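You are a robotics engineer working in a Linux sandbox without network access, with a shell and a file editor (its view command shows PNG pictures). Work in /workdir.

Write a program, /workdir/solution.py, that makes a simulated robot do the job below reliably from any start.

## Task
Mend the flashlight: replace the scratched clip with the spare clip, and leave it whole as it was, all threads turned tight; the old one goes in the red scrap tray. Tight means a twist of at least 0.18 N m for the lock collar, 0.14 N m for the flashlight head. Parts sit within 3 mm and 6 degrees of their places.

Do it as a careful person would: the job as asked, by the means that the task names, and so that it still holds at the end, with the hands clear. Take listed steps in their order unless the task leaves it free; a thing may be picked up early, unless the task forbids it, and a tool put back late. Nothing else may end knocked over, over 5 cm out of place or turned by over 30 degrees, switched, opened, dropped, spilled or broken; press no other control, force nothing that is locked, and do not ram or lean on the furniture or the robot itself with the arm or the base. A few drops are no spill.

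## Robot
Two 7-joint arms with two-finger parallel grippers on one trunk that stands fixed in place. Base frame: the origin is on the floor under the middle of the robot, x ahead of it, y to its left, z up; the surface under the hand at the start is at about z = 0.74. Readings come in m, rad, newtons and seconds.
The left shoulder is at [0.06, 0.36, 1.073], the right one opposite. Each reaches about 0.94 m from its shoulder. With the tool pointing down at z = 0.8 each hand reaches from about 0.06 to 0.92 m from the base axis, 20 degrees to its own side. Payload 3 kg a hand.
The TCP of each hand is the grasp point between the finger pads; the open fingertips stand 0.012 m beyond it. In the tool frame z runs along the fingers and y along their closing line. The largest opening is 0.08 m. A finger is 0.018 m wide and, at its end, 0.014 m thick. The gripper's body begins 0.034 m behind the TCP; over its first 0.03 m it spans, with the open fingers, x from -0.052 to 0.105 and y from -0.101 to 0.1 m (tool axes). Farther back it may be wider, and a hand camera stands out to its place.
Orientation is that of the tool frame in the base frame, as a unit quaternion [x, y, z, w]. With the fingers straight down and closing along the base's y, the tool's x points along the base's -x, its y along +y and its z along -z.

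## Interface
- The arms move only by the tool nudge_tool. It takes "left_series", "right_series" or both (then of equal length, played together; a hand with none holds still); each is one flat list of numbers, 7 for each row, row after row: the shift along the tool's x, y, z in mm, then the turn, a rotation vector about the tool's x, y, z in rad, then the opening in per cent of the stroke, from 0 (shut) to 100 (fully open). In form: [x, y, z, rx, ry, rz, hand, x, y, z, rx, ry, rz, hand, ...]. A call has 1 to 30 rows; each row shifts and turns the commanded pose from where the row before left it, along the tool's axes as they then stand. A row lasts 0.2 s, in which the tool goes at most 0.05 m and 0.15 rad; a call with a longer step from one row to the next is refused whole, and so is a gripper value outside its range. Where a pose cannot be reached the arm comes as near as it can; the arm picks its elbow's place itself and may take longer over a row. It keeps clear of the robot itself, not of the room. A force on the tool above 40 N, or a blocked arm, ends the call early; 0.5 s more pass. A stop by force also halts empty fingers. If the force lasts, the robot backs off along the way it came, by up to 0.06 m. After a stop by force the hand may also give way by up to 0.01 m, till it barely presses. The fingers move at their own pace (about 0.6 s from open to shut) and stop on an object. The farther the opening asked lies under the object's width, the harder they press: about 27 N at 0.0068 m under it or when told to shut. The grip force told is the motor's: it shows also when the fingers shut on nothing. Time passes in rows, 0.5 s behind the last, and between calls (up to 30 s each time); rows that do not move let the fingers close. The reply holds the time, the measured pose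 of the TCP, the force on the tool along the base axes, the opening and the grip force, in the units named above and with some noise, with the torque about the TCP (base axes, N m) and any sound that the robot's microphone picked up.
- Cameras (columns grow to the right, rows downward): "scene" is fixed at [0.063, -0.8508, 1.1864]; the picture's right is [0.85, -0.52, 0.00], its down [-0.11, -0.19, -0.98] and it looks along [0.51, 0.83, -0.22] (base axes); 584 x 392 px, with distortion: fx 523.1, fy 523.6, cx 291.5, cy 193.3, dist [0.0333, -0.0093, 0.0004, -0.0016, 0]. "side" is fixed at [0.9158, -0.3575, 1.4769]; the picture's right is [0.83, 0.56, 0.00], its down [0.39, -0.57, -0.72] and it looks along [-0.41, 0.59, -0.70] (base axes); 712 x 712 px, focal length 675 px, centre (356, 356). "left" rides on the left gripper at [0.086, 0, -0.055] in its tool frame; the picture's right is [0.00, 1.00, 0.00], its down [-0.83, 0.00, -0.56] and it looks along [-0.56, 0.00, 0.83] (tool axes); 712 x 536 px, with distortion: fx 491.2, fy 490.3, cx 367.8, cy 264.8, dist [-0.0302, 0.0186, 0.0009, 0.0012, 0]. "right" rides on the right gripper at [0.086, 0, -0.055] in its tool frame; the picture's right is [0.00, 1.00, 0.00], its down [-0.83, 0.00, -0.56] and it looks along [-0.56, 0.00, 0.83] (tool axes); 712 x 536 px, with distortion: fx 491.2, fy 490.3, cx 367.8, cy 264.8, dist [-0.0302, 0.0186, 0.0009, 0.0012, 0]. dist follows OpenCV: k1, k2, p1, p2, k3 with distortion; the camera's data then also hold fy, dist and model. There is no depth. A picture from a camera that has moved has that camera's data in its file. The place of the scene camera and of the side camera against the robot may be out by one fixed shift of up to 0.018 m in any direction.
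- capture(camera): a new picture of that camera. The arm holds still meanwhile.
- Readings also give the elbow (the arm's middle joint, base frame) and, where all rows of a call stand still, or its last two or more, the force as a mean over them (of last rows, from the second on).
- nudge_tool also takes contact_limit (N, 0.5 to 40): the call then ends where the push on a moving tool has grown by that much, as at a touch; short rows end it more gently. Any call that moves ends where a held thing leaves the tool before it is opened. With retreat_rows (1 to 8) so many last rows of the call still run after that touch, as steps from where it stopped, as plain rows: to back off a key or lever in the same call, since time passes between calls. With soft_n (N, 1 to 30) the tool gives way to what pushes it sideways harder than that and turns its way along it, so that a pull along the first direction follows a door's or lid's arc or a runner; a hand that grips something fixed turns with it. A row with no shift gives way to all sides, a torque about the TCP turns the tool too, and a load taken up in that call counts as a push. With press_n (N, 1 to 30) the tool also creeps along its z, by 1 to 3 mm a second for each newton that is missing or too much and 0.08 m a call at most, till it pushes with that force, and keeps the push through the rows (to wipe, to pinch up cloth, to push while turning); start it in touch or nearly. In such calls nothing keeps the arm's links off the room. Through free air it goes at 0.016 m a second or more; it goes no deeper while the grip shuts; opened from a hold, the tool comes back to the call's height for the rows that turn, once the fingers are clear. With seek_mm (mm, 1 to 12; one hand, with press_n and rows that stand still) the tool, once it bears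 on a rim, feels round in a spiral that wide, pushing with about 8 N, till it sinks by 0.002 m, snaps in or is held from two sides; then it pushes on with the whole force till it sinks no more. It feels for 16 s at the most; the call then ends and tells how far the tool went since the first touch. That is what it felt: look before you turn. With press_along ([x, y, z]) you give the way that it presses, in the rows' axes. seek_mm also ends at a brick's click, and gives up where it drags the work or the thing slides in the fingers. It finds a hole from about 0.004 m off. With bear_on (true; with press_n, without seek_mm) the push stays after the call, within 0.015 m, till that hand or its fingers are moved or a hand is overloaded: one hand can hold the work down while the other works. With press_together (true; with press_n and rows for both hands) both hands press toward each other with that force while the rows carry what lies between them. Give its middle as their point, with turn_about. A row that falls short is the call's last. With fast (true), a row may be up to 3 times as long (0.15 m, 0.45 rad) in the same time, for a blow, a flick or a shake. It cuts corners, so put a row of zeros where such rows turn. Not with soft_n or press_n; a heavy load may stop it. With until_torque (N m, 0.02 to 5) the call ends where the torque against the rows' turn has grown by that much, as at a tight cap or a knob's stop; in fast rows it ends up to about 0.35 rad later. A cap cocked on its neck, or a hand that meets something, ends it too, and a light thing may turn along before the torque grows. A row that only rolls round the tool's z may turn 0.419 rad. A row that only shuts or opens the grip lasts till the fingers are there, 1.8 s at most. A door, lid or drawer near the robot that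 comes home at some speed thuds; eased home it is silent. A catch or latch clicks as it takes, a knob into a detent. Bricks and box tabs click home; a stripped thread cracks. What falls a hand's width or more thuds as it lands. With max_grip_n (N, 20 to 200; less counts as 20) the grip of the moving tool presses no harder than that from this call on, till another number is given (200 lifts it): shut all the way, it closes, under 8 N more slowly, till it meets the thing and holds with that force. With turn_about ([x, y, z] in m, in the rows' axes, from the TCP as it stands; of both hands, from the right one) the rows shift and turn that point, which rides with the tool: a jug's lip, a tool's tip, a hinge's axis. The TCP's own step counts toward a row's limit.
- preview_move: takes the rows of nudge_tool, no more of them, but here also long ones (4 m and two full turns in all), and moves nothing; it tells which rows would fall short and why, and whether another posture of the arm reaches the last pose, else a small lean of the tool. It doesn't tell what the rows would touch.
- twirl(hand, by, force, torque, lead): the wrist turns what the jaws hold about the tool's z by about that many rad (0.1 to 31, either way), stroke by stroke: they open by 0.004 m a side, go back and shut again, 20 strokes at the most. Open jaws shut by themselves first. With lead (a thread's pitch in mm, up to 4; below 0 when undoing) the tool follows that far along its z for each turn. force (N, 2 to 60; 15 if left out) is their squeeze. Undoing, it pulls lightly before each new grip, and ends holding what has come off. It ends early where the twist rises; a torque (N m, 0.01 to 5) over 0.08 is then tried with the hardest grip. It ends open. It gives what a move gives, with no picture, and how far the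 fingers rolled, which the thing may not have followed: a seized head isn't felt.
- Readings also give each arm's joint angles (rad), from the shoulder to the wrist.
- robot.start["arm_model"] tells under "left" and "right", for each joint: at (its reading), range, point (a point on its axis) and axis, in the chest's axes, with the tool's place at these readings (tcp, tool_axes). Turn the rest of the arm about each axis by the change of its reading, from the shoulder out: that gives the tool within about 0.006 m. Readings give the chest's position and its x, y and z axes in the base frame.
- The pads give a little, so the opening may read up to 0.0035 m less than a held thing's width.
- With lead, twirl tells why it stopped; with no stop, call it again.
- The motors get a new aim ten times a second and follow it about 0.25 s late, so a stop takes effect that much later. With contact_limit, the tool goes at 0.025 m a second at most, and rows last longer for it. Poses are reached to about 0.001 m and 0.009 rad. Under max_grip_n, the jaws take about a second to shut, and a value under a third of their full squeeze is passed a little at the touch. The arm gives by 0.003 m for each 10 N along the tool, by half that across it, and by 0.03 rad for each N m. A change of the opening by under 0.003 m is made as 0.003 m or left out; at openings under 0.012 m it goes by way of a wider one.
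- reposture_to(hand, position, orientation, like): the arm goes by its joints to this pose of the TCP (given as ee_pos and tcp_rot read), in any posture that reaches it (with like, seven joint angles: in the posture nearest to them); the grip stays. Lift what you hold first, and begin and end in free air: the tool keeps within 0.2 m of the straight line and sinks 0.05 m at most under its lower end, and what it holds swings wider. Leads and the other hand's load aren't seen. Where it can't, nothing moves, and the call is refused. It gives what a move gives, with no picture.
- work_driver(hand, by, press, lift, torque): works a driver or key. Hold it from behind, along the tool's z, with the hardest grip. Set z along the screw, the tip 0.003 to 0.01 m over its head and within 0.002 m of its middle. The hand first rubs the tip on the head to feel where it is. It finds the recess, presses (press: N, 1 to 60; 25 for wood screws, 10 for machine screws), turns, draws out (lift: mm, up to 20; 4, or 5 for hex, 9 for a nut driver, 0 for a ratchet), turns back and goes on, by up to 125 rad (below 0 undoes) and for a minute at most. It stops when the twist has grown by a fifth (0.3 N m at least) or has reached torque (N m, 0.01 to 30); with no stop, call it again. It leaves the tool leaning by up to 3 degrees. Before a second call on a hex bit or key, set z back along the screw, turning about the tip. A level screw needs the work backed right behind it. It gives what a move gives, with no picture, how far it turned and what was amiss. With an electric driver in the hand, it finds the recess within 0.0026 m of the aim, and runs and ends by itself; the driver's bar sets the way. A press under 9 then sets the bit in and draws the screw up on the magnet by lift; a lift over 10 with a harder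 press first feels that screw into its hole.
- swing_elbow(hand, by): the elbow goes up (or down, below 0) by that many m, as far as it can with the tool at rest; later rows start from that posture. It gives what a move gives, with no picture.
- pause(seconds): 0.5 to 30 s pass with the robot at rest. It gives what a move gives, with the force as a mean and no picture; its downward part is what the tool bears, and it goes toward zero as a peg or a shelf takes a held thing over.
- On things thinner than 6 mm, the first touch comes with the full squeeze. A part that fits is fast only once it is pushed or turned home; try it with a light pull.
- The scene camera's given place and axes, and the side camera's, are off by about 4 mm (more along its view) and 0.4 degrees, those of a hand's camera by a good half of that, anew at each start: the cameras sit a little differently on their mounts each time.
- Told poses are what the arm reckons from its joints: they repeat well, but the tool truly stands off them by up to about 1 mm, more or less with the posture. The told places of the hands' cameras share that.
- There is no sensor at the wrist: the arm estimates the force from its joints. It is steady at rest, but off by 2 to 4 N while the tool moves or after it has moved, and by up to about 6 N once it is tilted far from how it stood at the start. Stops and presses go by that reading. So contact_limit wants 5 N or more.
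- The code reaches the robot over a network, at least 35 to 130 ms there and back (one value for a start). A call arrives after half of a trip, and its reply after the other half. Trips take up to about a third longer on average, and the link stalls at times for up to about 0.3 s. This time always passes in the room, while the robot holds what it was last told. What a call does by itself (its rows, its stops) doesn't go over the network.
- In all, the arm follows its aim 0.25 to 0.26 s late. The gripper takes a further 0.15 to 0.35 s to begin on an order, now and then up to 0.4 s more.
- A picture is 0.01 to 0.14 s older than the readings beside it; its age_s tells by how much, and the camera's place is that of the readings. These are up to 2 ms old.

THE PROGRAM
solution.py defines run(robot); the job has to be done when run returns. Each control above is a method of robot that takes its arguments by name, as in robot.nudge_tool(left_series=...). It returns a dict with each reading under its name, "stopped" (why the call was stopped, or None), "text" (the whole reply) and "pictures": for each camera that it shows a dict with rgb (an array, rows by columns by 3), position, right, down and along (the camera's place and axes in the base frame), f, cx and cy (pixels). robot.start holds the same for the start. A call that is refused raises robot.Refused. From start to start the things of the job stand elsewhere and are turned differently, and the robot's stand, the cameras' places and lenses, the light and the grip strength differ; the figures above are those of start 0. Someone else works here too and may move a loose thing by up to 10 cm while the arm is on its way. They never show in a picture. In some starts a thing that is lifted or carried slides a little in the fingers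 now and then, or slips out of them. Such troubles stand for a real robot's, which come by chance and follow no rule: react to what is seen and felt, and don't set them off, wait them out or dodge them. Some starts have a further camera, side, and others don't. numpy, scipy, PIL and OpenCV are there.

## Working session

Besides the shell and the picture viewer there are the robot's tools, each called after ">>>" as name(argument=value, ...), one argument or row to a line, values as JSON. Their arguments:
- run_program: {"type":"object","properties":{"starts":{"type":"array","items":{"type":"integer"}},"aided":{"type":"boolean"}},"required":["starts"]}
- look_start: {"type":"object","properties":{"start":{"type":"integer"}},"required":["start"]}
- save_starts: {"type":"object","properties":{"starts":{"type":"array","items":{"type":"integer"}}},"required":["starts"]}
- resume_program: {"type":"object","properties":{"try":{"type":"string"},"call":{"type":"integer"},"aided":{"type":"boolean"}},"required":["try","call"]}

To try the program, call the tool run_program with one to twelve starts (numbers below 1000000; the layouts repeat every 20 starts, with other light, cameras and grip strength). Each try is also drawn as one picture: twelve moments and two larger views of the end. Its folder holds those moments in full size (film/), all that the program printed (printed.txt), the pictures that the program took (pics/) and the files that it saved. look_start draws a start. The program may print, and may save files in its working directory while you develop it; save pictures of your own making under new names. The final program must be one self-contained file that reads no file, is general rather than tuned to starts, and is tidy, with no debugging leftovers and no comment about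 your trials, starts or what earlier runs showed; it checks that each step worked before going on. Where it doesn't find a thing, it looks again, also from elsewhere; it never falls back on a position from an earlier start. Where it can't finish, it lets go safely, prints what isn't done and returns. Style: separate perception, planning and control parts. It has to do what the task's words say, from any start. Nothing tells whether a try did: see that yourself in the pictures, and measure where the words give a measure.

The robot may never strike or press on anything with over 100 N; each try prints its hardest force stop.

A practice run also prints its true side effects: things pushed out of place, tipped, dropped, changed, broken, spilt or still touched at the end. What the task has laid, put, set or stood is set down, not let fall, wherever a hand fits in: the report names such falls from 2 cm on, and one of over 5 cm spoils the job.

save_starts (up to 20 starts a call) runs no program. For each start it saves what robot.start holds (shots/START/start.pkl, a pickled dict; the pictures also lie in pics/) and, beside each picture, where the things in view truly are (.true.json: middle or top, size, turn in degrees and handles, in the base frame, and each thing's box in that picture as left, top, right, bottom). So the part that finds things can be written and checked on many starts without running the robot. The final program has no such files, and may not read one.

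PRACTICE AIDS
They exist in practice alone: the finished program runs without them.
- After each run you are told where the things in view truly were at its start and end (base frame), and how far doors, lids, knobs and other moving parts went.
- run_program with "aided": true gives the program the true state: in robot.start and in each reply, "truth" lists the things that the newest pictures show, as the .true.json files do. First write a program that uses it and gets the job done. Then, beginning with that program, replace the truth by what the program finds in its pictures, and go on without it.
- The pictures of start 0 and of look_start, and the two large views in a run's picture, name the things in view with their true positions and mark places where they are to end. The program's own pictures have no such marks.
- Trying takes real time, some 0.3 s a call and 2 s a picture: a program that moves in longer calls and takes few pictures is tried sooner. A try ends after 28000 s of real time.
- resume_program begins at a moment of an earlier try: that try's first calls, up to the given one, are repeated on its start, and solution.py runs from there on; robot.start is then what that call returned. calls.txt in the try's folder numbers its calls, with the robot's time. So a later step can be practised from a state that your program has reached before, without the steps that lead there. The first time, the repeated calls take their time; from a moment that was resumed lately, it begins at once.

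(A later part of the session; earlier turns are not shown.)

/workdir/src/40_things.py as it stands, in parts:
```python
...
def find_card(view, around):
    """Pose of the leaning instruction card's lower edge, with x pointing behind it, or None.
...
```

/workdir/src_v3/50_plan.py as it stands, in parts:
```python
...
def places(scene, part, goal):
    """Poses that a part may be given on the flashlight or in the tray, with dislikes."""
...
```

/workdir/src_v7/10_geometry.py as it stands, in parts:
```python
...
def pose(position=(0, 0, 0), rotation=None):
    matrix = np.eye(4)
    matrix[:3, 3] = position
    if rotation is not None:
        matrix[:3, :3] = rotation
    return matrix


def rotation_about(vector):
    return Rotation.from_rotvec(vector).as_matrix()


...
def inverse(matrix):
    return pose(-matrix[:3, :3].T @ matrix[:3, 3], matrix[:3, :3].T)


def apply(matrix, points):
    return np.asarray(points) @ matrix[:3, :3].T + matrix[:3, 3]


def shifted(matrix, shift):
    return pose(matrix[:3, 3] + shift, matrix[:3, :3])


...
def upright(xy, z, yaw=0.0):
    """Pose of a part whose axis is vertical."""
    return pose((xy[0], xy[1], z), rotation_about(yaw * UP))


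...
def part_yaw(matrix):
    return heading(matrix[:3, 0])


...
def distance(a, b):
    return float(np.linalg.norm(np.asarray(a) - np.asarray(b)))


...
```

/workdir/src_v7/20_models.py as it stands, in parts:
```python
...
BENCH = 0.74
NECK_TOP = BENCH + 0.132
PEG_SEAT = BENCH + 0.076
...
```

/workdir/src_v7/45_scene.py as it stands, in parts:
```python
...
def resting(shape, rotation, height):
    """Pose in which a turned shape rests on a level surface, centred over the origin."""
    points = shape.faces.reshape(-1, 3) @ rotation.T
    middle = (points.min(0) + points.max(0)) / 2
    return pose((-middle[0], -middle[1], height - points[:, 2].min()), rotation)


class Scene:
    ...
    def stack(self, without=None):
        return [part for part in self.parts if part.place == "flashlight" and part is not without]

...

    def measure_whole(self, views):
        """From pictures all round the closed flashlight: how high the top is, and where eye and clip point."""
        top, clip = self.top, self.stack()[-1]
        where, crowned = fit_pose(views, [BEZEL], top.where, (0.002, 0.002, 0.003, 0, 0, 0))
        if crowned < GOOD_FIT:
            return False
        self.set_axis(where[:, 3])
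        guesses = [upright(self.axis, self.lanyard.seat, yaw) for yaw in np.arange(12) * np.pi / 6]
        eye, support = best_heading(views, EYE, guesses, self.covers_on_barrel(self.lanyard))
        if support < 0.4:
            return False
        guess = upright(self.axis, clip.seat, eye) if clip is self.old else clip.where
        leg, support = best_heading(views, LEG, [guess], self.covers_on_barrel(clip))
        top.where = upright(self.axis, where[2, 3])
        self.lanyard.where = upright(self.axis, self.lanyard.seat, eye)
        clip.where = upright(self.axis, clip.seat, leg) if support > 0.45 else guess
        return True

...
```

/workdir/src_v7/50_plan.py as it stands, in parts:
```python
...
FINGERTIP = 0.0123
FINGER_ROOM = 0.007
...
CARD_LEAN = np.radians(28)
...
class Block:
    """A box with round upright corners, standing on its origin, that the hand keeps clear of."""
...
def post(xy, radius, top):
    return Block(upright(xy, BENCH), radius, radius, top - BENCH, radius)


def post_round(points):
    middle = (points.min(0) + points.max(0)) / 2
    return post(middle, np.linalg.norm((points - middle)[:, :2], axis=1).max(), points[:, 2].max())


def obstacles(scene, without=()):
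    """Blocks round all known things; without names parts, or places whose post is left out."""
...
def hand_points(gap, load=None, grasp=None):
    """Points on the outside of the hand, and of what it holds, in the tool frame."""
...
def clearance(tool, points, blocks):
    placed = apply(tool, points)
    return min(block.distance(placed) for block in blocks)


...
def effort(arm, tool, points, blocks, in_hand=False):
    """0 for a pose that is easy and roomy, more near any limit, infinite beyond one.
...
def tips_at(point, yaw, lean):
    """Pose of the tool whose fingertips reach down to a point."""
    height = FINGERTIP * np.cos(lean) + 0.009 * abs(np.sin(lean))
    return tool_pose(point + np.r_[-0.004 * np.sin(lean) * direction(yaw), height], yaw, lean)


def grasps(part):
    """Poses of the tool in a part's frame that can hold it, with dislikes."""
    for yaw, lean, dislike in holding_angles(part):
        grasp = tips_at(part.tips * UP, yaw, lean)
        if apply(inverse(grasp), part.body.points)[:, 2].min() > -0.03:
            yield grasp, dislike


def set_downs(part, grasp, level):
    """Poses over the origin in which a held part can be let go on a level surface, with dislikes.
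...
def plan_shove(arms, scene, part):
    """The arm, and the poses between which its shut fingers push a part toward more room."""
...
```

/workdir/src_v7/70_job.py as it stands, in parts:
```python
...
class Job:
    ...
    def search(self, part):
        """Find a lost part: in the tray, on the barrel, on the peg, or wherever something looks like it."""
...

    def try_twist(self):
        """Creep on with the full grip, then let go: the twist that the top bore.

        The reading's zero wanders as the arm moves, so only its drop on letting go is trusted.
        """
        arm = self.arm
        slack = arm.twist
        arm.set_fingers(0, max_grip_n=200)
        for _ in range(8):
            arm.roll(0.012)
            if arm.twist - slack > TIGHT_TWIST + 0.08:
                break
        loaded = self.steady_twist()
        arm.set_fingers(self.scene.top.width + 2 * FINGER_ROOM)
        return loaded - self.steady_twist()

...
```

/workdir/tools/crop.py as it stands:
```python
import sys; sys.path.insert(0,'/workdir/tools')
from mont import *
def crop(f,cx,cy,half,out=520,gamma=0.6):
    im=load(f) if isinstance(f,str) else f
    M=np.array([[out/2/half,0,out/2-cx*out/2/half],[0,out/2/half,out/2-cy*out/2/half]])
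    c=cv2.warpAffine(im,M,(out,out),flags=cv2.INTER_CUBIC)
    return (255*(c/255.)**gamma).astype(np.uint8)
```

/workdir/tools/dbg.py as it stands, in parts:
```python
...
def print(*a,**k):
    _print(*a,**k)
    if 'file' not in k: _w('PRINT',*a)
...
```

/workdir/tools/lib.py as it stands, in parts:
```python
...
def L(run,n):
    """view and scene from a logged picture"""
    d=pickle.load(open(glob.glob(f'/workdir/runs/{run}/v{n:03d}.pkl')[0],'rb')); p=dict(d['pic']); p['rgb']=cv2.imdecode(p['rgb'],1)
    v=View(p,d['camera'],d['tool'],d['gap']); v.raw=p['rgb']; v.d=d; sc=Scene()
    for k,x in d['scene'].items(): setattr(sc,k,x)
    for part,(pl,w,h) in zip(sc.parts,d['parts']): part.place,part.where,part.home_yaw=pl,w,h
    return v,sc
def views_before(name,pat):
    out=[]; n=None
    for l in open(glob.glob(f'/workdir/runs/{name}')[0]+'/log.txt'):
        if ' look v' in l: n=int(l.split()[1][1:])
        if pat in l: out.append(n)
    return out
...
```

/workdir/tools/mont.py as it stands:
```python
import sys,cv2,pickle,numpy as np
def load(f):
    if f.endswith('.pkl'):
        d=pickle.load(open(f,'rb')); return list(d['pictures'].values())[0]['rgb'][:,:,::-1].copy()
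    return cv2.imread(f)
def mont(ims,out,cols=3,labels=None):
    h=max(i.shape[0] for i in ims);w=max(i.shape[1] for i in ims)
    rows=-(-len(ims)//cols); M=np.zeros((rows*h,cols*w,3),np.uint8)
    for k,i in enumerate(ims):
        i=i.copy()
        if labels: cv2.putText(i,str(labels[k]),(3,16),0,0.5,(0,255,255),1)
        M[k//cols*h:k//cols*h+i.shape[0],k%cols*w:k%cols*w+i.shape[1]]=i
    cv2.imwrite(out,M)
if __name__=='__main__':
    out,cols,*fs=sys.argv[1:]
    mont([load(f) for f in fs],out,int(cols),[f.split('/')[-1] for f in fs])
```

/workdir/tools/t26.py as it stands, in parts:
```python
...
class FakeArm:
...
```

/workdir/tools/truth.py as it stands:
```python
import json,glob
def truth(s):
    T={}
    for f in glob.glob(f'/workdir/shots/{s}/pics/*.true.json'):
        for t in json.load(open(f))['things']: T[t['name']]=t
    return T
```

```bash
cd /workdir/tools; cat > t72.py <<'P'
from lib import *
import re,os
for d in sorted(glob.glob('/workdir/runs/0[234]*')):
    if not os.path.exists(d+'/log.txt') or int(os.path.basename(d)[:3])<26: continue
    T=open(d+'/log.txt').read().split('\n')
    mw=[re.findall(r' y(-?[\d.]+)',l) for l in T if 'measure_whole' in l]
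    tw=[];cur=None
    for l in T:
        if 'set_fingers<tighten' in l: cur=[]; tw.append(cur)
        if l.strip().startswith('try_twist') and cur is not None: cur.append(float(l.split()[1]))
    G=[int(re.search(r' G(\d+)',l).group(1)) for l in T if 'set_fingers<close_on<take' in l]
    try: fx=np.degrees(part_yaw(L(os.path.basename(d),10)[1].fixture))
    except Exception as e: fx=np.nan
    print(os.path.basename(d).replace('start',''),'G',max(G or [0]),'fix %.1f'%fx,mw[0][1:] if mw else None,mw[-1][1:] if len(mw)>1 else None,tw)
P
python3 t72.py | cut -c1-230
```

```text
026_33 G 24 fix -0.1 ['0.3', '0.4'] ['-0.5', '2.0'] [[0.23, 0.44, 0.48]]
026_34 G 36 fix 0.1 ['0.4', '0.8'] ['-0.2', '2.4'] [[0.29, 0.42, 0.48]]
026_35 G 30 fix 0.1 ['0.7', '0.2'] ['3.2', '-3.3'] [[0.49, 0.47, 0.51]]
026_36 G 30 fix 0.0 ['0.1', '1.1'] None []
026_37 G 44 fix 0.3 ['0.3', '-0.6'] ['0.1', '3.3'] [[0.24, 0.47, 0.44]]
026_38 G 25 fix -0.2 ['0.1', '0.8'] None []
026_39 G 28 fix 0.0 ['0.5', '-0.1'] None []
026_41 G 24 fix -0.1 ['0.4', '0.2'] ['-0.5', '-1.3'] [[0.01], [-0.02], [0.02], [0.02], [0.48, 0.57, 0.53]]
026_42 G 44 fix -0.1 ['0.4', '-0.1'] ['-5.5', '1.6'] [[0.02], [0.22, 0.53, 0.49]]
026_43 G 24 fix -0.3 ['-0.2', '0.8'] ['1.0', '0.1'] [[0.15, 0.19, 0.21, 0.21, 0.45, 0.47]]
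026_44 G 25 fix 0.1 ['-0.4', '-0.4'] ['-0.7', '-3.4'] [[0.24, 0.2, 0.17, 0.38, 0.54]]
026_45 G 29 fix -0.2 ['0.5', '0.1'] ['0.7', '1.0'] [[0.47, 0.46, 0.51]]
027_46 G 34 fix -0.1 ['-0.0', '0.3'] ['-1.1', '2.8'] [[0.01], [0.48, 0.48, 0.54]]
027_47 G 42 fix 0.0 ['0.5', '0.4'] ['-2.7', '-0.2'] [[0.05], [0.3, 0.18, 0.55]]
027_48 G 29 fix -0.0 ['-0.1', '1.0'] ['-2.5', '-2.1'] [[0.02], [0.19, 0.17, 0.2, 0.18, 0.08, 0.08], [0.2, 0.31, 0.32, 0.4]]
027_49 G 42 fix -0.0 ['0.3', '0.3'] ['-2.2', '2.7'] [[0.24, 0.46, 0.47]]
027_50 G 38 fix -0.1 ['0.2', '0.1'] None []
027_51 G 36 fix -0.0 ['0.4', '0.0'] None []
027_52 G 28 fix 0.0 ['0.2', '0.5'] None []
027_53 G 39 fix 0.0 ['0.5', '0.9'] None []
027_54 G 42 fix -0.4 ['0.2', '0.2'] ['-5.7', '1.3'] [[0.21, 0.52, 0.49]]
027_55 G 32 fix 0.1 ['0.4', '0.3'] ['1.3', '-0.0'] [[0.0], [0.27, 0.54, 0.49]]
027_56 G 30 fix 0.3 ['0.8', '0.6'] ['3.3', '-0.7'] [[0.45, 0.24, 0.54]]
027_57 G 32 fix 0.2 ['0.0', '-1.4'] None []
028_58 G 41 fix -0.1 ['0.4', '1.1'] ['0.4', '2.0'] [[0.23, 0.27, 0.17, 0.41, 0.35]]
028_59 G 27 fix 0.0 ['0.3', '0.6'] None []
028_60 G 30 fix -0.0 ['0.6', '0.3'] ['1.5', '1.1'] [[0.02], [0.62, 0.42, 0.52]]
028_61 G 23 fix 0.0 ['0.7', '0.6'] ['2.8', '2.4'] [[0.16, 0.17, 0.21, 0.3, 0.45]]
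028_62 G 28 fix 0.0 ['0.6', '-0.0'] ['0.7', '-3.5'] [[0.84, 0.51, 0.43]]
028_63 G 42 fix 0.0 ['0.3', '0.4'] ['0.0', '0.8'] [[0.19, 0.27, 0.24, 0.46]]
028_64 G 41 fix 0.2 ['0.0', '0.0'] ['-2.3', '0.1'] [[0.02], [0.48, 0.46, 0.76]]
028_65 G 25 fix -0.1 ['0.5', '0.4'] ['0.5', '1.3'] [[0.13, 0.19, 0.04, 0.22, 0.26, 0.33, 0.51]]
028_66 G 32 fix 0.1 ['1.2', '-0.2'] ['0.7', '-3.9'] [[0.02], [0.06], [0.17, 0.12, 0.22, 0.18, 0.45, 0.41]]
028_67 G 32 fix 0.1 ['0.4', '0.6'] ['-0.8', '-1.0'] [[0.0], [0.24, 0.39, 0.53]]
028_68 G 32 fix 0.2 ['0.6', '0.7'] ['1.8', '-0.2'] [[0.12, 0.19, 0.22, 0.22, 0.4, 0.56]]
028_69 G 26 fix -0.0 ['0.5', '0.1'] ['1.2', '1.5'] [[0.15, 0.25, 0.24, 0.3, 0.25, 0.11, 0.22, 0.54, 0.46]]
029_59 G 27 fix 0.0 ['0.2', '0.7'] ['1.7', '3.9'] [[0.17, 0.23, 0.2, 0.41, 0.41]]
029_70 G 26 fix -0.1 ['0.0', '1.0'] ['-0.6', '-2.1'] [[0.24, 0.25, 0.38, 0.45]]
029_71 G 37 fix 0.0 ['0.7', '0.5'] ['2.3', '-0.8'] [[0.04], [0.12, 0.11, 0.3, 0.41, 0.39]]
029_72 G 34 fix -0.1 ['0.2', '0.8'] ['1.9', '2.8'] [[0.24, 0.23, 0.57]]
029_73 G 46 fix -0.1 ['0.4', '0.3'] ['-1.0', '-0.9'] [[0.03], [-0.01], [0.34, 0.54, 0.55]]
029_74 G 27 fix -0.1 ['0.5', '0.4'] ['0.9', '-2.0'] [[0.02], [0.01], [0.18, 0.23, 0.2, 0.73]]
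029_75 G 27 fix -0.1 ['0.0', '0.7'] ['0.7', '-0.2'] [[0.03], [0.02], [0.03], [0.44, 0.61, 0.51]]
029_76 G 29 fix -0.1 ['0.6', '-0.4'] ['1.1', '-2.1'] [[0.13, 0.0], [0.16, 0.21, 0.23, 0.23, 0.12, 0.1, 0.4, 0.49]]
029_77 G 33 fix -0.0 ['0.0', '-0.9'] ['0.1', '1.9'] [[0.11, 0.21, 0.25, 0.19, 0.56]]
029_78 G 42 fix -0.0 ['1.0', '1.0'] ['2.8', '-0.1'] [[0.17, 0.24, 0.28, 0.52]]
029_79 G 30 fix -0.1 ['0.0', '-0.5'] ['-3.4', '1.7'] [[0.74, 0.54, 0.47]]
029_84 G 26 fix 0.2 ['0.3', '0.3'] ['1.9', '-0.3'] [[0.52, 0.69, 0.62]]
036_112 G 32 fix 0.1 ['0.4', '0.3'] ['4.3', '3.1'] [[0.45, 0.77, 0.37]]
036_113 G 44 fix -0.1 ['0.5', '0.4'] ['0.6', '1.4'] [[0.23, 0.23, 0.57]]
036_117 G 38 fix 0.1 ['0.2', '-0.0'] ['0.1', '1.9'] [[0.15, 0.03], [0.23, 0.42, 0.38]]
036_122 G 37 fix -0.3 ['0.1', '-0.3'] ['0.8', '2.2'] [[0.01], [0.27, 0.51, 0.55]]
039_138 G 32 fix -0.1 ['0.4', '1.1'] ['-1.8', '2.5'] [[0.02], [0.07], [0.2, 0.23, 0.74]]
041_147 G 26 fix -0.2 ['-0.0', '-0.2'] ['1.2', '-4.0'] [[0.09], [0.08], [0.06], [0.16, 0.06, 0.1], [0.18, 0.26, 0.28, 0.18, 0.06, 0.43, 0.48]]
041_155 G 31 fix 0.0 ['0.2', '0.5'] ['-1.8', '-0.5'] [[-0.06], [0.24, 0.19, 0.8]]
```

```bash
cd /workdir/tools; cat > t73.py <<'P'
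import glob,os,pickle,re,numpy as np
for d in sorted(glob.glob('/workdir/runs/0[234]*')):
    if not os.path.exists(d+'/log.txt') or int(os.path.basename(d)[:3])<26: continue
    log=open(d+'/log.txt').read()
    if 'mended' not in log: continue
    seq={n:[] for n in ('spare clip','grip ring','lanyard ring')}
    for f in sorted(glob.glob(d+'/v*.pkl')):
        p=pickle.load(open(f,'rb')); places=[x[0] for x in p['parts']]
        for n,i in (('spare clip',4),('grip ring',2),('lanyard ring',1)):
            t=p['truth'].get(n)
            if t and 'yaw' in t:
                e=(places[i][0],round((t['yaw']+90+180)%360-180))
                if n!='grip ring' and places[4]!='flashlight' and places[4]!='hand': continue
                if not seq[n] or seq[n][-1]!=e: seq[n].append(e)
    print(os.path.basename(d).replace('start',''),' | '.join(' '.join('%s%d'%e for e in s) for s in seq.values()))
P
python3 t73.py | cut -c1-200
```

```text
026_33 h2 f1 f-1 | f0 f1 h-14 b-15 h1 f1 f-1 | b70 h1 f1 f-1
026_34 h2 h1 f2 f1 f0 | f0 f1 h-16 b-16 h0 h1 f1 f0 f-1 | b-82 h1 h2 f1 f-1
026_35 h2 f1 f0 f-1 | f0 f1 h-15 b-15 h1 h2 f2 f1 f0 | b-62 h1 h2 f2 f0
026_37 h0 f0 f1 f0 f-1 | f0 f2 h98 b98 h3 f3 f1 | b-91 h1 f1 f-1
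026_41 h2 f2 f1 f0 | f0 f1 h-14 b-19 h-3 f-3 f-2 f-3 | b-62 h2 h1 f2 f-1
026_42 h-2 h1 f1 f0 | f0 f1 h5 b5 h1 f0 | b-81 h1 f2 f1 f-4
026_43 h1 h2 f3 f1 | f0 f1 h-15 b-16 h1 h2 f1 f-1 | b-81 h1 f2 f5 f3
026_44 h1 h0 f1 f0 f-2 | f0 f1 h16 b16 h2 f2 f-1 | b-30 h0 h1 f1 f0 f-2
026_45 h2 f2 f1 | f0 f1 h-15 b-16 h0 f0 f-1 | b90 h2 f2 f0
027_46 h2 h1 f2 f1 f0 | f0 f1 h45 b45 h1 f1 f0 | b91 l84 b84 h1 f1 f0
027_47 h0 f1 f-1 f-2 | f0 f1 f-1 h-17 b-17 h0 l1 f1 f2 f1 | b-98 l-98 b-98 h1 h2 f2 f-5
027_48 h2 f1 f0 f-3 | f0 h-16 b-16 h1 f1 f0 f-3 | b70 h1 f1 f-2
027_49 h1 h2 f2 f3 f0 | f0 f1 f0 h-15 b-15 b-16 h0 f-1 f1 f-2 | b-102 h1 f1 f2 f0
027_54 h2 h1 f-2 h0 h1 f1 f-1 f-2 f-4 | f0 f1 h-15 b-15 h1 f1 f0 f-4 | b-81 h2 h1 f-2 h2 f2 f-1 f-6
027_55 h2 h1 f1 f-1 | f0 h-15 b-16 h0 l1 f1 f-1 | b-62 h10 f9 h2 h1 f1 f-1
027_56 h2 f1 f0 f-1 | f0 f1 f7 f6 h11 b11 h7 f6 f5 | b-78 h1 h2 f3 f1
028_58 h3 f3 f2 f1 | f0 f1 h5 b5 h2 f2 f1 | b-82 h1 h2 f2 f1 f0
028_60 h2 f2 f0 | f0 f1 f0 h4 b4 h1 f0 f1 | b-62 h3 h2 f2 f-1
028_61 h-1 h2 f3 f4 f3 | f0 h-16 b-16 h0 h1 f0 f3 f2 | b-62 h12 f12 f11 h2 f3 f2
028_62 h1 h2 f1 f-1 | f0 f1 h5 b5 h2 h1 f1 f-1 | b-81 h2 f2 f0
028_63 h3 h1 f1 f-1 | f0 f2 h6 b7 h4 h3 f4 f3 f1 | b-81 l-71 b-71 h2 h1 f1 f-1
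028_64 h0 h1 f2 f1 f0 | f0 f1 h-25 b-25 h2 h4 f4 f3 f2 | b-70 h1 h2 f2 f0 f-1
028_65 h2 h1 f1 f-2 f-1 f-2 | f0 f1 h-14 b-16 h1 f0 f-1 | b90 h2 f2 f0
028_66 h1 f1 f-1 | f0 f1 f0 h45 b45 h2 h1 f2 f1 f-1 | b90 h3 f3 f2 f0
028_67 h3 f3 f2 f0 | f0 f1 h-15 b-16 h1 f0 f1 f-2 | b-102 h1 h2 f2 f-1
028_68 h2 h3 f3 f1 | f0 f1 f2 h-18 b-18 h0 f0 f-2 | b70 h2 f2 f0
028_69 h0 h2 f3 f2 f1 | f0 f1 f0 h-14 b-15 h2 f1 f0 f-1 | b-102 h2 f2 f0 f-1
029_59 h2 h3 f3 f2 | f0 f1 f0 h4 b4 h1 h2 f2 f1 | b31 b35 h2 f2 f0
029_70 h3 f1 f-1 | f0 f1 h5 b5 h2 f2 f1 | b-22 h1 h2 f2 f0
029_71 h3 h2 f2 f1 f-1 | f0 f1 h25 b25 h2 f2 f1 f-1 | b-62 h2 f2 f-1
029_72 h2 h3 f3 f1 | f0 f2 f1 h4 b4 h2 f1 f-1 | b11 h2 f2 f0
029_73 h2 f2 f0 | f0 f1 h26 b26 h2 h3 f2 f0 | b10 h2 f2 f-1
029_74 h4 h2 f1 f0 f-1 | f0 f1 h5 b3 h1 f0 f1 f0 f-1 | b-1 h2 f2 f0
029_75 h2 f3 f0 | f0 f2 f1 h5 b4 h2 h1 f1 f-2 | b-2 h1 f2 f-1
029_76 h1 f1 f2 f0 | f0 f1 h6 b4 h0 h-1 f-1 f7 f5 | b-22 h2 f3 f0
029_77 h1 f1 f0 | f0 f1 h-22 b-22 h3 f4 f3 | b10 h2 f2 f1
029_78 h2 f3 f4 f3 f2 | f0 f2 f1 h5 b6 h2 f-1 f-2 f-3 | b-22 h3 h2 f2 f1 f0
029_79 h-2 h0 f2 f0 | f0 f1 h6 b6 h2 f3 f2 f1 | b50 h1 h2 f1 f-1
029_84 h1 h2 f1 f0 f-1 | f0 f1 h17 b17 h4 f4 f2 f1 | b-30 h1 h2 f2 f1
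036_112 h-2 h2 f3 f2 | f0 f1 f2 f1 l-5 f-5 h-1 b0 h-3 f-3 f-5 | b-10 h2 f2 f4
036_113 h2 h3 f2 f0 | f0 f1 f0 f1 f0 l1 f1 f0 h24 b24 h1 f1 f-1 | b11 h2 f2 f0
036_117 h3 h2 f1 f2 f0 | f0 f1 f2 l0 f0 h-24 b-24 h2 f3 f1 | b50 h1 h2 f2 f0
036_122 h2 f1 f-1 | f0 f1 h6 b6 h2 h1 f1 f-1 | b-21 h2 f2 f0
039_138 h3 f3 f2 | f0 f1 f0 h4 b4 h1 h2 f1 f0 | b-22 h2 f2 f1
041_147 h1 f1 f0 f-1 | f0 f1 f0 h3 b3 h-1 f-1 f-3 | b-22 h2 f2 f0
041_155 h3 h2 f2 f0 | f0 f1 h5 b5 h2 f2 f1 f0 | b7 h2 f2 f0
```

```bash
cd /workdir/tools; cat t28.py; echo ------; cat t57.py; nproc; grep -n "spare\|PRINT\|plan_shove\|locate" ../runs/041_start155/log.txt | cut -c1-200 | sed -n 1,60p
```

```text
from t26 import *
from collections import Counter
def why(arm,tool,points,blocks):
    if not clears_bench(tool,points): return 'bench'
    reach = max(stretch(arm, tool), stretch(arm, raised(tool, 0.08)))
    slant = ramp(lean_of(tool), 0.45, MOST_LEAN); roll = wrist_roll(arm, tool)
    spare_roll = min(roll - WRIST_RANGE[0], WRIST_RANGE[1] - roll) - 0.25 * slant
    room=[b.distance(apply(tool,points)) for b in blocks]
    return '+'.join(n for n,c in (('reach',reach>.711),('roll',spare_roll<.12),('room%d'%np.argmin(room),min(room)<.001)) if c) or 'ok'
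if __name__=='__main__':
  rng=np.random.default_rng(1)
  v,sc=scene_of('023_start21')
  arms=[FakeArm('left'),FakeArm('right')]
  for p in sc.parts[:4]: p.place='lost'
  for part,ks in ((sc.top,(1,)),(sc.old,(0,3,4))):
    for k in ks:
      part.where=upright(sc.axis+(-.1,.05),0,0)@resting(part.body,part.rests[k][0],BENCH); part.place='astray'
      points=hand_points(part.width+2*FINGER_ROOM)
      print(part.name,k,[(round(np.degrees(wrap(tool_yaw(part.where@g)))),round(np.degrees(lean_of(part.where@g))*np.sign(-(part.where@g)[2,0])),round((part.where@g)[2,3]-BENCH,3),len(set_downs(part,g,BENCH))) for g,_ in grasps(part) if clears_bench(part.where@g,points)])
      for rep in range(6):
          a=rng.uniform(0,2*np.pi); xy=sc.axis+rng.uniform(.08,.13)*direction(rng.uniform(1.2,4))
          part.where=upright(xy,0,a)@resting(part.body,part.rests[k][0],BENCH)
          blocks=obstacles(sc,(part,part.place))
          print('  ',(xy-sc.axis).round(2),round(np.degrees(a)),[dict(Counter(why(arm,part.where@g,points,blocks) for g,_ in grasps(part))) for arm in arms])
      part.place='lost'
  print([ (i,inverse(b.into)[:3,3].round(2),b.half.round(3)) for i,b in enumerate(blocks)])
------
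# planning-level Monte Carlo of the whole job
from t28 import *
import lib,os
G=sys.modules['lib'].__dict__
real_bare=G['is_bare']
def sim(run,seed,disturb):
    rng=np.random.default_rng(seed)
    v,sc=scene_of(run)
    if sc is None: return None
    orig=[(sc.tray[:2,3].copy(),.08),(sc.peg[:2,3].copy(),.05)]; cache={}
    def bare(view,xy,radius,hidden_by=(),least_seen=.95):
        key=(tuple(np.round(xy,4)),radius)
        if key not in cache: cache[key]=real_bare(view,xy,radius,hidden_by,least_seen)
        pts=np.array([[*xy,BENCH+.002]])
        return cache[key] and clearance(np.eye(4),pts,obstacles(sc,()))>radius*.8
    G['is_bare']=bare
    for p in sc.parts[:4]: p.place='flashlight'; p.where=p.seated(sc.axis)
    arms=[FakeArm('left'),FakeArm('right')]; arms.sort(key=lambda a:distance(a.shoulder,sc.fixture[:3,3]))
    cur=arms[0]; notes=[]; when=rng.integers(1,8) if disturb else -1
    for i,(part,goal) in enumerate(((sc.top,'bench'),(sc.lanyard,'bench'),(sc.grip,'bench'),(sc.old,'tray'),(sc.spare,'flashlight'),(sc.grip,'flashlight'),(sc.lanyard,'flashlight'),(sc.top,'flashlight'))):
        if i==when:
            things=[p for p in sc.parts if p.place=='bench']
            if things:
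                p=things[rng.integers(len(things))]
                for _ in range(100):
                    w=upright(p.where[:2,3]+rng.uniform(.03,.1)*direction(rng.uniform(0,6.28)),BENCH,part_yaw(p.where))
                    if clearance(w,p.body.points[::7],obstacles(sc,(p,)))>.01: p.where=w; notes.append('mv %s %s'%(p.name[:4],((w[:2,3]-sc.axis)*1000).round())); break
        for act in range(8):
            if part.place==goal: break
            if part is sc.top and part.place=='flashlight': arm=arms[0]; g=tool_pose((0,0,.033))
            else:
                order=sorted(arms,key=lambda a:a is not cur); pick=plan_pick(order,sc,part,goal)
                if pick is None:
                    try: arm,st,en=plan_shove(order,sc,part)
                    except Trouble: return 'STUCK '+part.name,notes
                    w=en[:3,3]-st[:3,3]; part.where=shifted(part.where,w/np.linalg.norm(w)*SHOVE); notes.append('shove '+part.name[:4]); cur=arm; continue
                arm,g=pick; arm.tool=part.where@g
            if arm is not cur: notes.append('%s>%s'%(part.name[:4],arm.side[0]))
            cur=arm; part.place='hand'
            w,c=best_place(arm,sc,part,g,goal,PLACES[goal](sc,part,g)); dest=goal
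            g=g@moved(np.eye(4),np.r_[rng.normal(0,.0003,3),0,rng.normal(0,.015),0])
            if w is not None and goal=='flashlight':
                w2,_=best_place(arm,sc,part,g,goal,[(w,0)])
                if w2 is None: arm.missed.append(w@g); w=None; notes.append('miss')
            if w is None:
                dest='bench'; notes.append('via '+part.name[:4]); w,c=best_place(arm,sc,part,g,'bench',bench_places(sc,part,g))
                if w is None: return 'NOBENCH '+part.name,notes
            if dest=='bench': w=upright(w[:2,3],BENCH,part_yaw(w)); notes.append('%s(%.0f,%.0f,%.0f°)'%(part.name[0],*(1000*(w[:2,3]-sc.axis)),np.degrees(part_yaw(w))))
            part.where,part.place=w,dest; arm.tool=tool_pose((.6,.0,1.12))
        else: return 'LOOP '+part.name,notes
    return 'ok',notes
if __name__=='__main__':
    for run in sys.argv[3:]:
        for seed in range(int(sys.argv[2])):
            t0=time.process_time(); r=sim(run,seed+int(run.split('start')[1])*100,int(sys.argv[1]))
            if r: print(run[4:],r[0],' '.join(r[1]),'%.0fs'%(time.process_time()-t0),flush=True)
2
5:      find_part ('spare clip', '[793.6 -54.6 816.0] y29.6 t0.0')
20:      find_part ('spare clip', '[794.6 -56.8 816.0] y22.3 t0.0')
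72:      find_part ('spare clip', '[794.7 -56.8 816.0] y21.1 t0.0')
101:      find_part ('spare clip', '[794.4 -56.7 816.0] y21.8 t0.0')
131:      find_part ('spare clip', '[794.4 -56.5 816.0] y21.0 t0.0')
163:      find_part ('spare clip', '[794.5 -56.9 816.0] y21.2 t0.0')
172:      find_part ('spare clip', '[794.3 -56.6 816.0] y21.6 t0.0')
174:      plan_pick ('spare clip', 'right', '[-0.8 -0.2 7.9] y15.0 l12.0', 'world', '[793.7 -57.1 823.9] y36.6 l12.0')
189:      find_part ('spare clip', '[794.6 -56.7 816.0] y39.8 t0.0')
191:      plan_pick ('spare clip', 'right', '[-1.2 -0.0 8.5] y0.0 l18.0', 'world', '[793.6 -57.5 824.5] y39.8 l18.0')
195:      find_part ('spare clip', '[795.0 -56.8 816.0] y38.8 t0.0')
204:      look v034 #134 check_load<put_on_flashlight<put spare clip [0.754, 0.044, 0.911] y-87.0 t0
205:      fit_grasp spare clip sup 0.97 change mm [-0.4  0.   0.5] deg [ 0. -0. -0.] -> [756.0 44.3 936.9] y2.4 t0.4
210:      look v035 #137 check_load<thread_on<put_on_flashlight<put spare clip [0.753, 0.07, 0.855] y-88.0 t0
211:      fit_grasp spare clip sup 0.92 change mm [-0.2 -0.   0.1] deg [ 0.  -0.3  0. ] -> [755.6 70.2 880.7] y1.9 t0.4
219:      measure_seated ('spare clip', '[755.2 70.2 845.0] y1.6 t0.0')
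302:PRINT Trying again: the left arm was stopped: stopped in row 4 (left hand): the held thing left the tool; the commanded pose is now the measured one.
317:      locate ('top', '[667.9 161.4 740.2] y1.0 t0.6', 0.85)
451:PRINT The flashlight is mended.
```

```bash
cd /workdir/tools; cat t26.py | head -30; cat > t74.py <<'P'
# where can a fallen part be got at?
from t26 import *
import os
from collections import Counter
from multiprocessing import Pool
RUNS=[os.path.basename(d) for d in sorted(glob.glob('/workdir/runs/02[89]_*'))][:20]
def stage(run,idx):
    """last overview before part idx is carried to the flashlight (spare) or a parked state"""
    ns=[int(l.split()[1][1:]) for l in open(f'/workdir/runs/{run}/log.txt') if ' look v' in l and 'overviews' in l]
    for n in ns:
        v,sc=L(run,n)
        if sc.old.place=='tray' and sc.parts[idx].place in('peg','bench') and all(p.place=='flashlight' for p in sc.parts[idx+1:] if p is not sc.old):
            sc.overview=v; c=find_card(v,sc.fixture[:3,3]); sc.card=c if c is not None else sc.card
            return v,sc
    return None,None
def fall(sc,part,rng):
    a,b=part.where[:2,3].copy(),sc.axis
    part.place='lost'
    for _ in range(500):
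        xy=a+(b-a)*np.clip(rng.uniform(-.1,1.15),0,1)+rng.normal(0,.03,2)
        k={'spare clip':rng.choice([0,0,3,4]),'top':rng.choice([0,0,0,1])}.get(part.name,0)
        w=upright(xy,0,rng.uniform(0,6.28))@resting(part.body,part.rests[k][0],BENCH)
        pts=apply(w,part.body.points)
        fx=np.abs(apply(inverse(sc.fixture),pts)); pg=np.abs(apply(inverse(sc.peg),pts)); tr=np.abs(apply(inverse(sc.tray),pts))
        if np.any((fx[:,0]<.033)&(fx[:,1]<.033)) or np.any((fx[:,0]<.013)&(fx[:,1]<.055)&(fx[:,2]<.004)): continue
        if np.any((pg[:,0]<.026)&(pg[:,1]<.026)&(pg[:,2]<.008)) or np.any(np.hypot(pg[:,0],pg[:,1])<.014): continue
        if np.any((tr[:,0]<.056)&(tr[:,1]<.046)&(tr[:,2]<.025)): continue
        if any(o.place=='bench' and distance(o.where[:2,3],xy)<.05 for o in sc.parts): continue
        if sc.card is not None and apply(inverse(sc.card),pts)[:,0].max()>0: continue
        part.where=w; part.place='bench' if k==0 and part.name!='spare clip' else 'astray'; return k
def can_pick(arms,sc,part):
    points=hand_points(part.width+2*FINGER_ROOM); blocks=obstacles(sc,(part,part.place))
    return any(any(effort(arm,part.where@g,points,blocks)<np.inf for arm in arms) and set_downs(part,g,BENCH) for g,_ in grasps(part))
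def cases(run,idx,n):
    v,sc=stage(run,idx)
    if sc is None: return
    rng=np.random.default_rng(int(run.split('start')[1])*10+idx); part=sc.parts[idx]; w0=part.where
    for i in range(n):
        part.where=w0; k=fall(sc,part,rng)
        yield sc,part,k
def one(a):
    run,idx=a; out=[]; arms=[FakeArm('left'),FakeArm('right')]
    for sc,part,k in cases(run,idx,int(sys.argv[1])):
        r=''; p0=part.where[:2,3]-sc.axis
        for step in range(4):
            if can_pick(arms,sc,part): r+='P'; break
            try: arm,st,en=plan_shove(arms,sc,part)
            except Trouble: r+='X'; break
            w=en[:3,3]-st[:3,3]; part.where=shifted(part.where,w); r+='s'
        out.append((part.name,k,r,(p0*1000).round().tolist()))
    return out
if __name__=='__main__':
    for idx in map(int,sys.argv[2:]):
        t0=time.time(); R=sum(Pool(2).map(one,[(r,idx) for r in RUNS]),[])
        print(R[0][0],len(R),Counter(r[2] for r in R).most_common(),'%.0fs'%(time.time()-t0)); print('   ',[(r[1],r[2],r[3]) for r in R if r[2][-1]!='P'][:30],flush=True)
P
timeout 570 python3 t74.py 4 4 2 1 0
```

```text
from lib import *
import time,re
class FakeArm:
    def __init__(s,side): s.side=side; s.handedness=1 if side=='left' else -1; s.shoulder=np.array([.06,.36*s.handedness,1.073]); s.tool=tool_pose((.57,.04,1.12)); s.missed=[]; s.gap=.05
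def scene_of(run):
    ns=views_before(run,'plan_pick'); 
    # first overview with tray and peg known
    for n in range(6,12):
        v,sc=L(run,n)
        if v.tool[2,3]>1.05:
            sc.update(v)
            if sc.tray is not None and sc.peg is not None: return v,sc
    return None,None
def show(g): return 'yaw %.0f lean %.0f'%(np.degrees(wrap(tool_yaw(g))),np.degrees(lean_of(g)))
if __name__=='__main__':
  for run in sys.argv[1:]:
    v,sc=scene_of(run)
    if sc is None: print(run,'none'); continue
    print(run,sc.axis.round(3),'tray',(sc.tray[:2,3]-sc.axis).round(3),'peg',(sc.peg[:2,3]-sc.axis).round(3),round(np.degrees(part_yaw(sc.peg))))
    for p in sc.parts[:4]: p.place='flashlight'; p.where=p.seated(sc.axis)
    arms=[FakeArm('left'),FakeArm('right')]; arms.sort(key=lambda a:distance(a.shoulder,sc.fixture[:3,3]))
    for part,goal in ((sc.top,'bench'),(sc.lanyard,'bench'),(sc.grip,'bench'),(sc.old,'tray'),(sc.spare,'flashlight'),(sc.grip,'flashlight'),(sc.lanyard,'flashlight'),(sc.top,'flashlight')):
        t0=time.process_time()
        try:
            arm,g=plan_pick(arms,sc,part,goal); t1=time.process_time(); part.place='hand'
            w,c=best_place(arm,sc,part,g,goal,PLACES[goal](sc,part,g))
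            print('  ',part.name,goal,arm.side,show(g),None if w is None else ((w[:2,3]-sc.axis).round(3),round(np.degrees(tilt(w))),show(w@g)),'cost %.2f'%c,'%.1fs %.1fs'%(t1-t0,time.process_time()-t1))
            part.where=w; part.place=goal
        except Trouble as e: print('  ',e); part.place=goal; part.where=part.seated(sc.axis)
spare clip 80 [('X', 73), ('P', 6), ('sX', 1)] 70s
    [(np.int64(3), 'X', [-17.0, -106.0]), (np.int64(4), 'X', [62.0, -30.0]), (np.int64(4), 'X', [-4.0, -86.0]), (np.int64(3), 'X', [-37.0, -52.0]), (np.int64(4), 'X', [-10.0, -87.0]), (np.int64(0), 'X', [-74.0, -55.0]), (np.int64(0), 'X', [-18.0, -89.0]), (np.int64(0), 'X', [-18.0, -69.0]), (np.int64(0), 'X', [3.0, -87.0]), (np.int64(0), 'X', [-30.0, -72.0]), (np.int64(4), 'X', [21.0, -93.0]), (np.int64(0), 'X', [25.0, -128.0]), (np.int64(4), 'X', [89.0, -193.0]), (np.int64(0), 'X', [7.0, -166.0]), (np.int64(4), 'X', [52.0, -24.0]), (np.int64(3), 'X', [-26.0, -54.0]), (np.int64(0), 'X', [110.0, -34.0]), (np.int64(0), 'X', [59.0, -53.0]), (np.int64(0), 'X', [16.0, -190.0]), (np.int64(0), 'X', [57.0, -99.0]), (np.int64(0), 'X', [32.0, -84.0]), (np.int64(0), 'X', [40.0, -66.0]), (np.int64(4), 'X', [75.0, -62.0]), (np.int64(0), 'X', [62.0, -126.0]), (np.int64(0), 'X', [38.0, -141.0]), (np.int64(0), 'X', [-4.0, -122.0]), (np.int64(0), 'X', [77.0, -77.0]), (np.int64(4), 'sX', [82.0, -161.0]), (np.int64(0), 'X', [10.0, -79.0]), (np.int64(4), 'X', [-55.0, 14.0])]
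grip ring 80 [('P', 69), ('X', 11)] 14s
    [(0, 'X', [-51.0, -72.0]), (0, 'X', [-68.0, -32.0]), (0, 'X', [-54.0, -8.0]), (0, 'X', [50.0, -65.0]), (0, 'X', [-82.0, 10.0]), (0, 'X', [-69.0, -3.0]), (0, 'X', [-63.0, -15.0]), (0, 'X', [59.0, 25.0]), (0, 'X', [-25.0, 73.0]), (0, 'X', [60.0, -50.0]), (0, 'X', [-46.0, 68.0])]
lanyard ring 76 [('P', 64), ('X', 7), ('sP', 4), ('sX', 1)] 18s
    [(0, 'X', [-60.0, 12.0]), (0, 'X', [-17.0, 76.0]), (0, 'sX', [45.0, 62.0]), (0, 'X', [-43.0, -61.0]), (0, 'X', [-51.0, -46.0]), (0, 'X', [38.0, 59.0]), (0, 'X', [62.0, 29.0]), (0, 'X', [71.0, 58.0])]
top 76 [('P', 67), ('X', 3), ('sP', 3), ('sX', 2), ('ssP', 1)] 16s
    [(np.int64(0), 'X', [67.0, -64.0]), (np.int64(0), 'X', [66.0, 48.0]), (np.int64(1), 'sX', [51.0, 49.0]), (np.int64(1), 'sX', [0.0, 91.0]), (np.int64(0), 'X', [114.0, 35.0])]
```

```bash
cd /workdir; python3 - <<'P'
import json,glob
seen={}
for f in glob.glob('shots/*/pics/*.true.json')+glob.glob('shots/*/*.true.json'):
    d=json.load(open(f)); d=d if isinstance(d,list) else d.get('things',d)
    for t in d:
        if t['name'] not in seen: seen[t['name']]=t
for n,t in seen.items(): print(n,{k:v for k,v in t.items() if k not in('name','box')})
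P
cat src/10_geometry.py | sed -n 20,129p
```

```text
flashlight barrel {'centre': [0.755, 0.07, 0.809], 'size': [0.03, 0.03, 0.126], 'yaw': -90.0, 'tilt': 0, 'foot_top_z': [0.746, 0.872]}
spare clip {'centre': [0.773, -0.165, 0.79], 'size': [0.035, 0.037, 0.06], 'yaw': -66.0, 'tilt': 0, 'foot_top_z': [0.76, 0.82]}
grip ring {'centre': [0.755, 0.07, 0.853], 'size': [0.043, 0.041, 0.008], 'yaw': -90.0, 'tilt': 0, 'foot_top_z': [0.849, 0.857]}
lanyard ring {'centre': [0.755, 0.065, 0.86], 'size': [0.045, 0.033, 0.006], 'yaw': -90.0, 'tilt': 0, 'foot_top_z': [0.857, 0.863]}
lamp module {'centre': [0.755, 0.07, 0.879], 'size': [0.03, 0.03, 0.03], 'yaw': -90.0, 'tilt': 0, 'foot_top_z': [0.864, 0.894]}
lock collar {'centre': [0.755, 0.07, 0.871], 'size': [0.036, 0.034, 0.017], 'yaw': -90.0, 'tilt': 0, 'foot_top_z': [0.863, 0.88]}
flashlight head {'centre': [0.755, 0.07, 0.887], 'size': [0.041, 0.039, 0.027], 'yaw': -90.0, 'tilt': 0, 'foot_top_z': [0.874, 0.901]}
scratched clip {'centre': [0.753, 0.07, 0.819], 'size': [0.035, 0.037, 0.06], 'yaw': -90.0, 'tilt': 0, 'foot_top_z': [0.789, 0.849]}
red scrap tray {'top': [0.66, -0.08, 0.744], 'size': [0.104, 0.084], 'yaw': -90.0}
scrap tray {'centre': [0.66, -0.08, 0.752], 'size': [0.11, 0.09, 0.025], 'yaw': -90.0, 'tilt': 0, 'foot_top_z': [0.74, 0.765]}
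clip peg {'centre': [0.775, -0.165, 0.781], 'size': [0.06, 0.06, 0.083], 'yaw': -66.0, 'tilt': 0, 'foot_top_z': [0.74, 0.823]}
plinth {'centre': [0.83, -0.225, 0.754], 'size': [0.036, 0.036, 0.028], 'yaw': -97.0, 'tilt': 0, 'foot_top_z': [0.74, 0.768]}
short ruler {'centre': [0.857, -0.485, 0.826], 'size': [0.028, 0.003, 0.165], 'yaw': -90.0, 'tilt': 1, 'foot_top_z': [0.744, 0.909]}


class Trouble(Exception):
    """A step did not work."""


# ======================================================================================
# Geometry
# ======================================================================================

MM = 0.001
UP = np.array([0.0, 0.0, 1.0])
TOOL_DOWN = np.diag([-1.0, 1.0, -1.0])


def pose(position=(0, 0, 0), rotation=None):
    matrix = np.eye(4)
    matrix[:3, 3] = position
    if rotation is not None:
        matrix[:3, :3] = rotation
    return matrix


def rotation_about(vector):
    return Rotation.from_rotvec(vector).as_matrix()


def rotation_vector(matrix):
    return Rotation.from_matrix(matrix[:3, :3]).as_rotvec()


def inverse(matrix):
    return pose(-matrix[:3, :3].T @ matrix[:3, 3], matrix[:3, :3].T)


def apply(matrix, points):
    return np.asarray(points) @ matrix[:3, :3].T + matrix[:3, 3]


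def shifted(matrix, shift):
    return pose(matrix[:3, 3] + shift, matrix[:3, :3])


def raised(matrix, height):
    return shifted(matrix, height * UP)


def moved(matrix, change):
    """A pose shifted by three numbers and turned about its own origin by three more."""
    return pose(matrix[:3, 3] + change[:3], rotation_about(change[3:]) @ matrix[:3, :3])


def upright(xy, z, yaw=0.0):
    """Pose of a part whose axis is vertical."""
    return pose((xy[0], xy[1], z), rotation_about(yaw * UP))


def tool_pose(position, yaw=0.0, lean=0.0):
    """Tool pointing down; a positive lean points the fingers away from the hand's camera."""
    return pose(position, rotation_about(yaw * UP) @ rotation_about((0, -lean, 0)) @ TOOL_DOWN)


def swung(matrix, pivot, turn):
    """A pose turned by a rotation vector about a point."""
    return pose(pivot, rotation_about(turn)) @ shifted(matrix, -np.asarray(pivot))


def spaced(start, end, step):
    """Values after start up to end, at most step apart."""
    return np.linspace(start, end, int(abs(end - start) / step) + 2)[1:]


def wrap(angle, period=2 * np.pi):
    return (angle + period / 2) % period - period / 2


def heading(vector):
    return float(np.arctan2(vector[1], vector[0]))


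def direction(angle):
    return np.array([np.cos(angle), np.sin(angle)])


def part_yaw(matrix):
    return heading(matrix[:3, 0])


def tool_yaw(matrix):
    return heading(matrix[:3, 1]) - np.pi / 2


def tilt(matrix):
    """Angle between a part's axis and the vertical."""
    return float(np.arccos(np.clip(matrix[2, 2], -1, 1)))


def lean_of(tool):
    """Angle between the fingers and straight down."""
    return np.pi - tilt(tool)


def distance(a, b):
    return float(np.linalg.norm(np.asarray(a) - np.asarray(b)))


def turn_between(a, b):
    return float(np.linalg.norm(rotation_vector(a[:3, :3].T @ b[:3, :3])))
```

```bash
cd /workdir/tools; cat > t75.py <<'P'
from t74 import *
import lib
G=sys.modules['lib'].__dict__
def tight(scene, without=()):
    blocks = [Block(scene.fixture, 0.032, 0.032, 0.026), Block(scene.fixture, 0.012, 0.054, 0.008)]
    if "flashlight" not in without:
        blocks += [post(scene.axis, 0.02 if scene.stack() else 0.016, BENCH + 0.105), post(scene.axis, 0.013, NECK_TOP)]
        blocks += [post(scene.axis, 0.022, part.seat + part.height) for part in scene.stack()]
    if scene.peg is not None:
        blocks.append(Block(scene.peg, 0.03, 0.03, 0.01))
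        if "peg" not in without:
            blocks.append(post(scene.peg[:, 3], 0.02 if scene.spare.place=='peg' else 0.014, PEG_SEAT + 0.007))
    if scene.tray is not None:
        for side in (-1, 1):
            blocks += [Block(scene.tray @ pose((0.054 * side, 0, 0)), 0.003, 0.045, 0.025),
                       Block(scene.tray @ pose((0, 0.044 * side, 0)), 0.055, 0.003, 0.025)]
    if scene.card is not None:
        leaning = scene.card @ pose(rotation=rotation_about((0, CARD_LEAN, 0))) @ pose((0.05, 0, 0))
        blocks.append(Block(leaning, 0.05, 0.45, 0.31))
    return blocks + [post_round(apply(part.where, part.body.points)) for part in scene.parts
                     if part.place in ("bench", "tray", "astray") and part not in without]
def pinches(part,leans=(0,.3,-.3,-.6)):
    body=apply(part.where,part.body.points[::2])
    cells=np.unique(np.round(body[:,:2]/.01),axis=0)*.01
    for yaw in np.arange(24)*np.pi/12:
        for lean in leans:
            seen=set()
            for xy in cells:
                near=body[np.linalg.norm(body[:,:2]-xy,axis=1)<.008]
                if not len(near): continue
                level=max(near[:,2].max()-.008,BENCH+.0005)
                tool=tips_at(np.r_[xy,level],yaw,lean)
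                x,y,z=apply(inverse(tool),body).T
                swept=(np.abs(x)<.011)&(z<FINGERTIP+.002)
                bitten=(np.abs(x)<.006)&(z<FINGERTIP-.003)
                if not bitten.any() or z[swept].min()<-.025: continue
                lo,hi=y[swept].min(),y[swept].max()
                if hi-lo>.05: continue
                tool=tool@pose((0,(lo+hi)/2,0))
                key=tuple(np.round(tool[:3,3]/.006))
                if key in seen: continue
                seen.add(key)
                yield tool,hi-lo,(hi-lo)-np.ptp(y[bitten])
def feasible(arms,sc,part,**k):
    blocks=tight(sc,(part,)); out=[]
    for tool,w,skew in pinches(part,**k):
        pts=hand_points(w+.01)
        for arm in arms:
            e=effort(arm,tool,pts,blocks)
            if e<np.inf: out.append((e,arm,tool,w,skew,clearance(tool,pts,blocks))); break
    return out
def one2(a):
    run,idx=a; out=[]; arms=[FakeArm('left'),FakeArm('right')]
    for sc,part,k in cases(run,idx,int(sys.argv[1])):
        G['obstacles']=tight; sys.modules['t74'].obstacles=tight
        if can_pick(arms,sc,part): r='P'; f=[]
        else:
            f=feasible(arms,sc,part); r='X' if not f else 'p' if max(x[5] for x in f)>.003 else 'm'
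        out.append((part.name,int(k),r,((part.where[:2,3]-sc.axis)*1000).round().tolist(),len(f)))
    return out
if __name__=='__main__':
    for idx in map(int,sys.argv[2:]):
        t0=time.time(); R=sum(Pool(2).map(one2,[(r,idx) for r in RUNS]),[])
        print(R[0][0],len(R),Counter(r[2] for r in R).most_common(),'%.0fs'%(time.time()-t0)); print('   ',[(r[1],r[2],r[3]) for r in R if r[2] in 'Xm'][:30],sorted(r[4] for r in R if r[2]=='p'),flush=True)
P
timeout 570 python3 t75.py 4 4 2 1 0
```

```text
spare clip 80 [('p', 50), ('X', 18), ('P', 8), ('m', 4)] 88s
    [(4, 'X', [62.0, -30.0]), (4, 'X', [-4.0, -86.0]), (4, 'X', [-10.0, -87.0]), (0, 'm', [3.0, -87.0]), (4, 'm', [89.0, -193.0]), (4, 'X', [52.0, -24.0]), (0, 'X', [110.0, -34.0]), (0, 'X', [59.0, -53.0]), (0, 'X', [77.0, -77.0]), (0, 'X', [10.0, -79.0]), (3, 'm', [-23.0, -45.0]), (0, 'm', [61.0, -100.0]), (4, 'X', [40.0, -29.0]), (4, 'X', [50.0, -50.0]), (4, 'X', [-3.0, -86.0]), (4, 'X', [-10.0, -87.0]), (4, 'X', [54.0, -88.0]), (3, 'X', [156.0, -121.0]), (0, 'X', [82.0, -38.0]), (4, 'X', [96.0, -38.0]), (4, 'X', [44.0, -41.0]), (4, 'X', [64.0, -49.0])] [4, 4, 4, 5, 5, 6, 6, 7, 7, 8, 9, 12, 12, 13, 13, 18, 19, 20, 20, 22, 25, 26, 26, 26, 29, 29, 30, 32, 34, 34, 37, 39, 41, 41, 41, 41, 49, 54, 54, 55, 55, 78, 102, 106, 108, 108, 110, 115, 136, 195]
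grip ring 80 [('P', 71), ('p', 8), ('X', 1)] 15s
    [(0, 'X', [60.0, -50.0])] [2, 5, 7, 10, 13, 27, 31, 41]
lanyard ring 76 [('P', 64), ('p', 10), ('m', 1), ('X', 1)] 20s
    [(0, 'm', [-43.0, -61.0]), (0, 'X', [62.0, 29.0])] [4, 13, 13, 15, 16, 20, 23, 26, 36, 37]
top 76 [('P', 67), ('p', 8), ('X', 1)] 32s
    [(0, 'X', [67.0, -64.0])] [6, 21, 56, 96, 132, 136, 151, 164]
```

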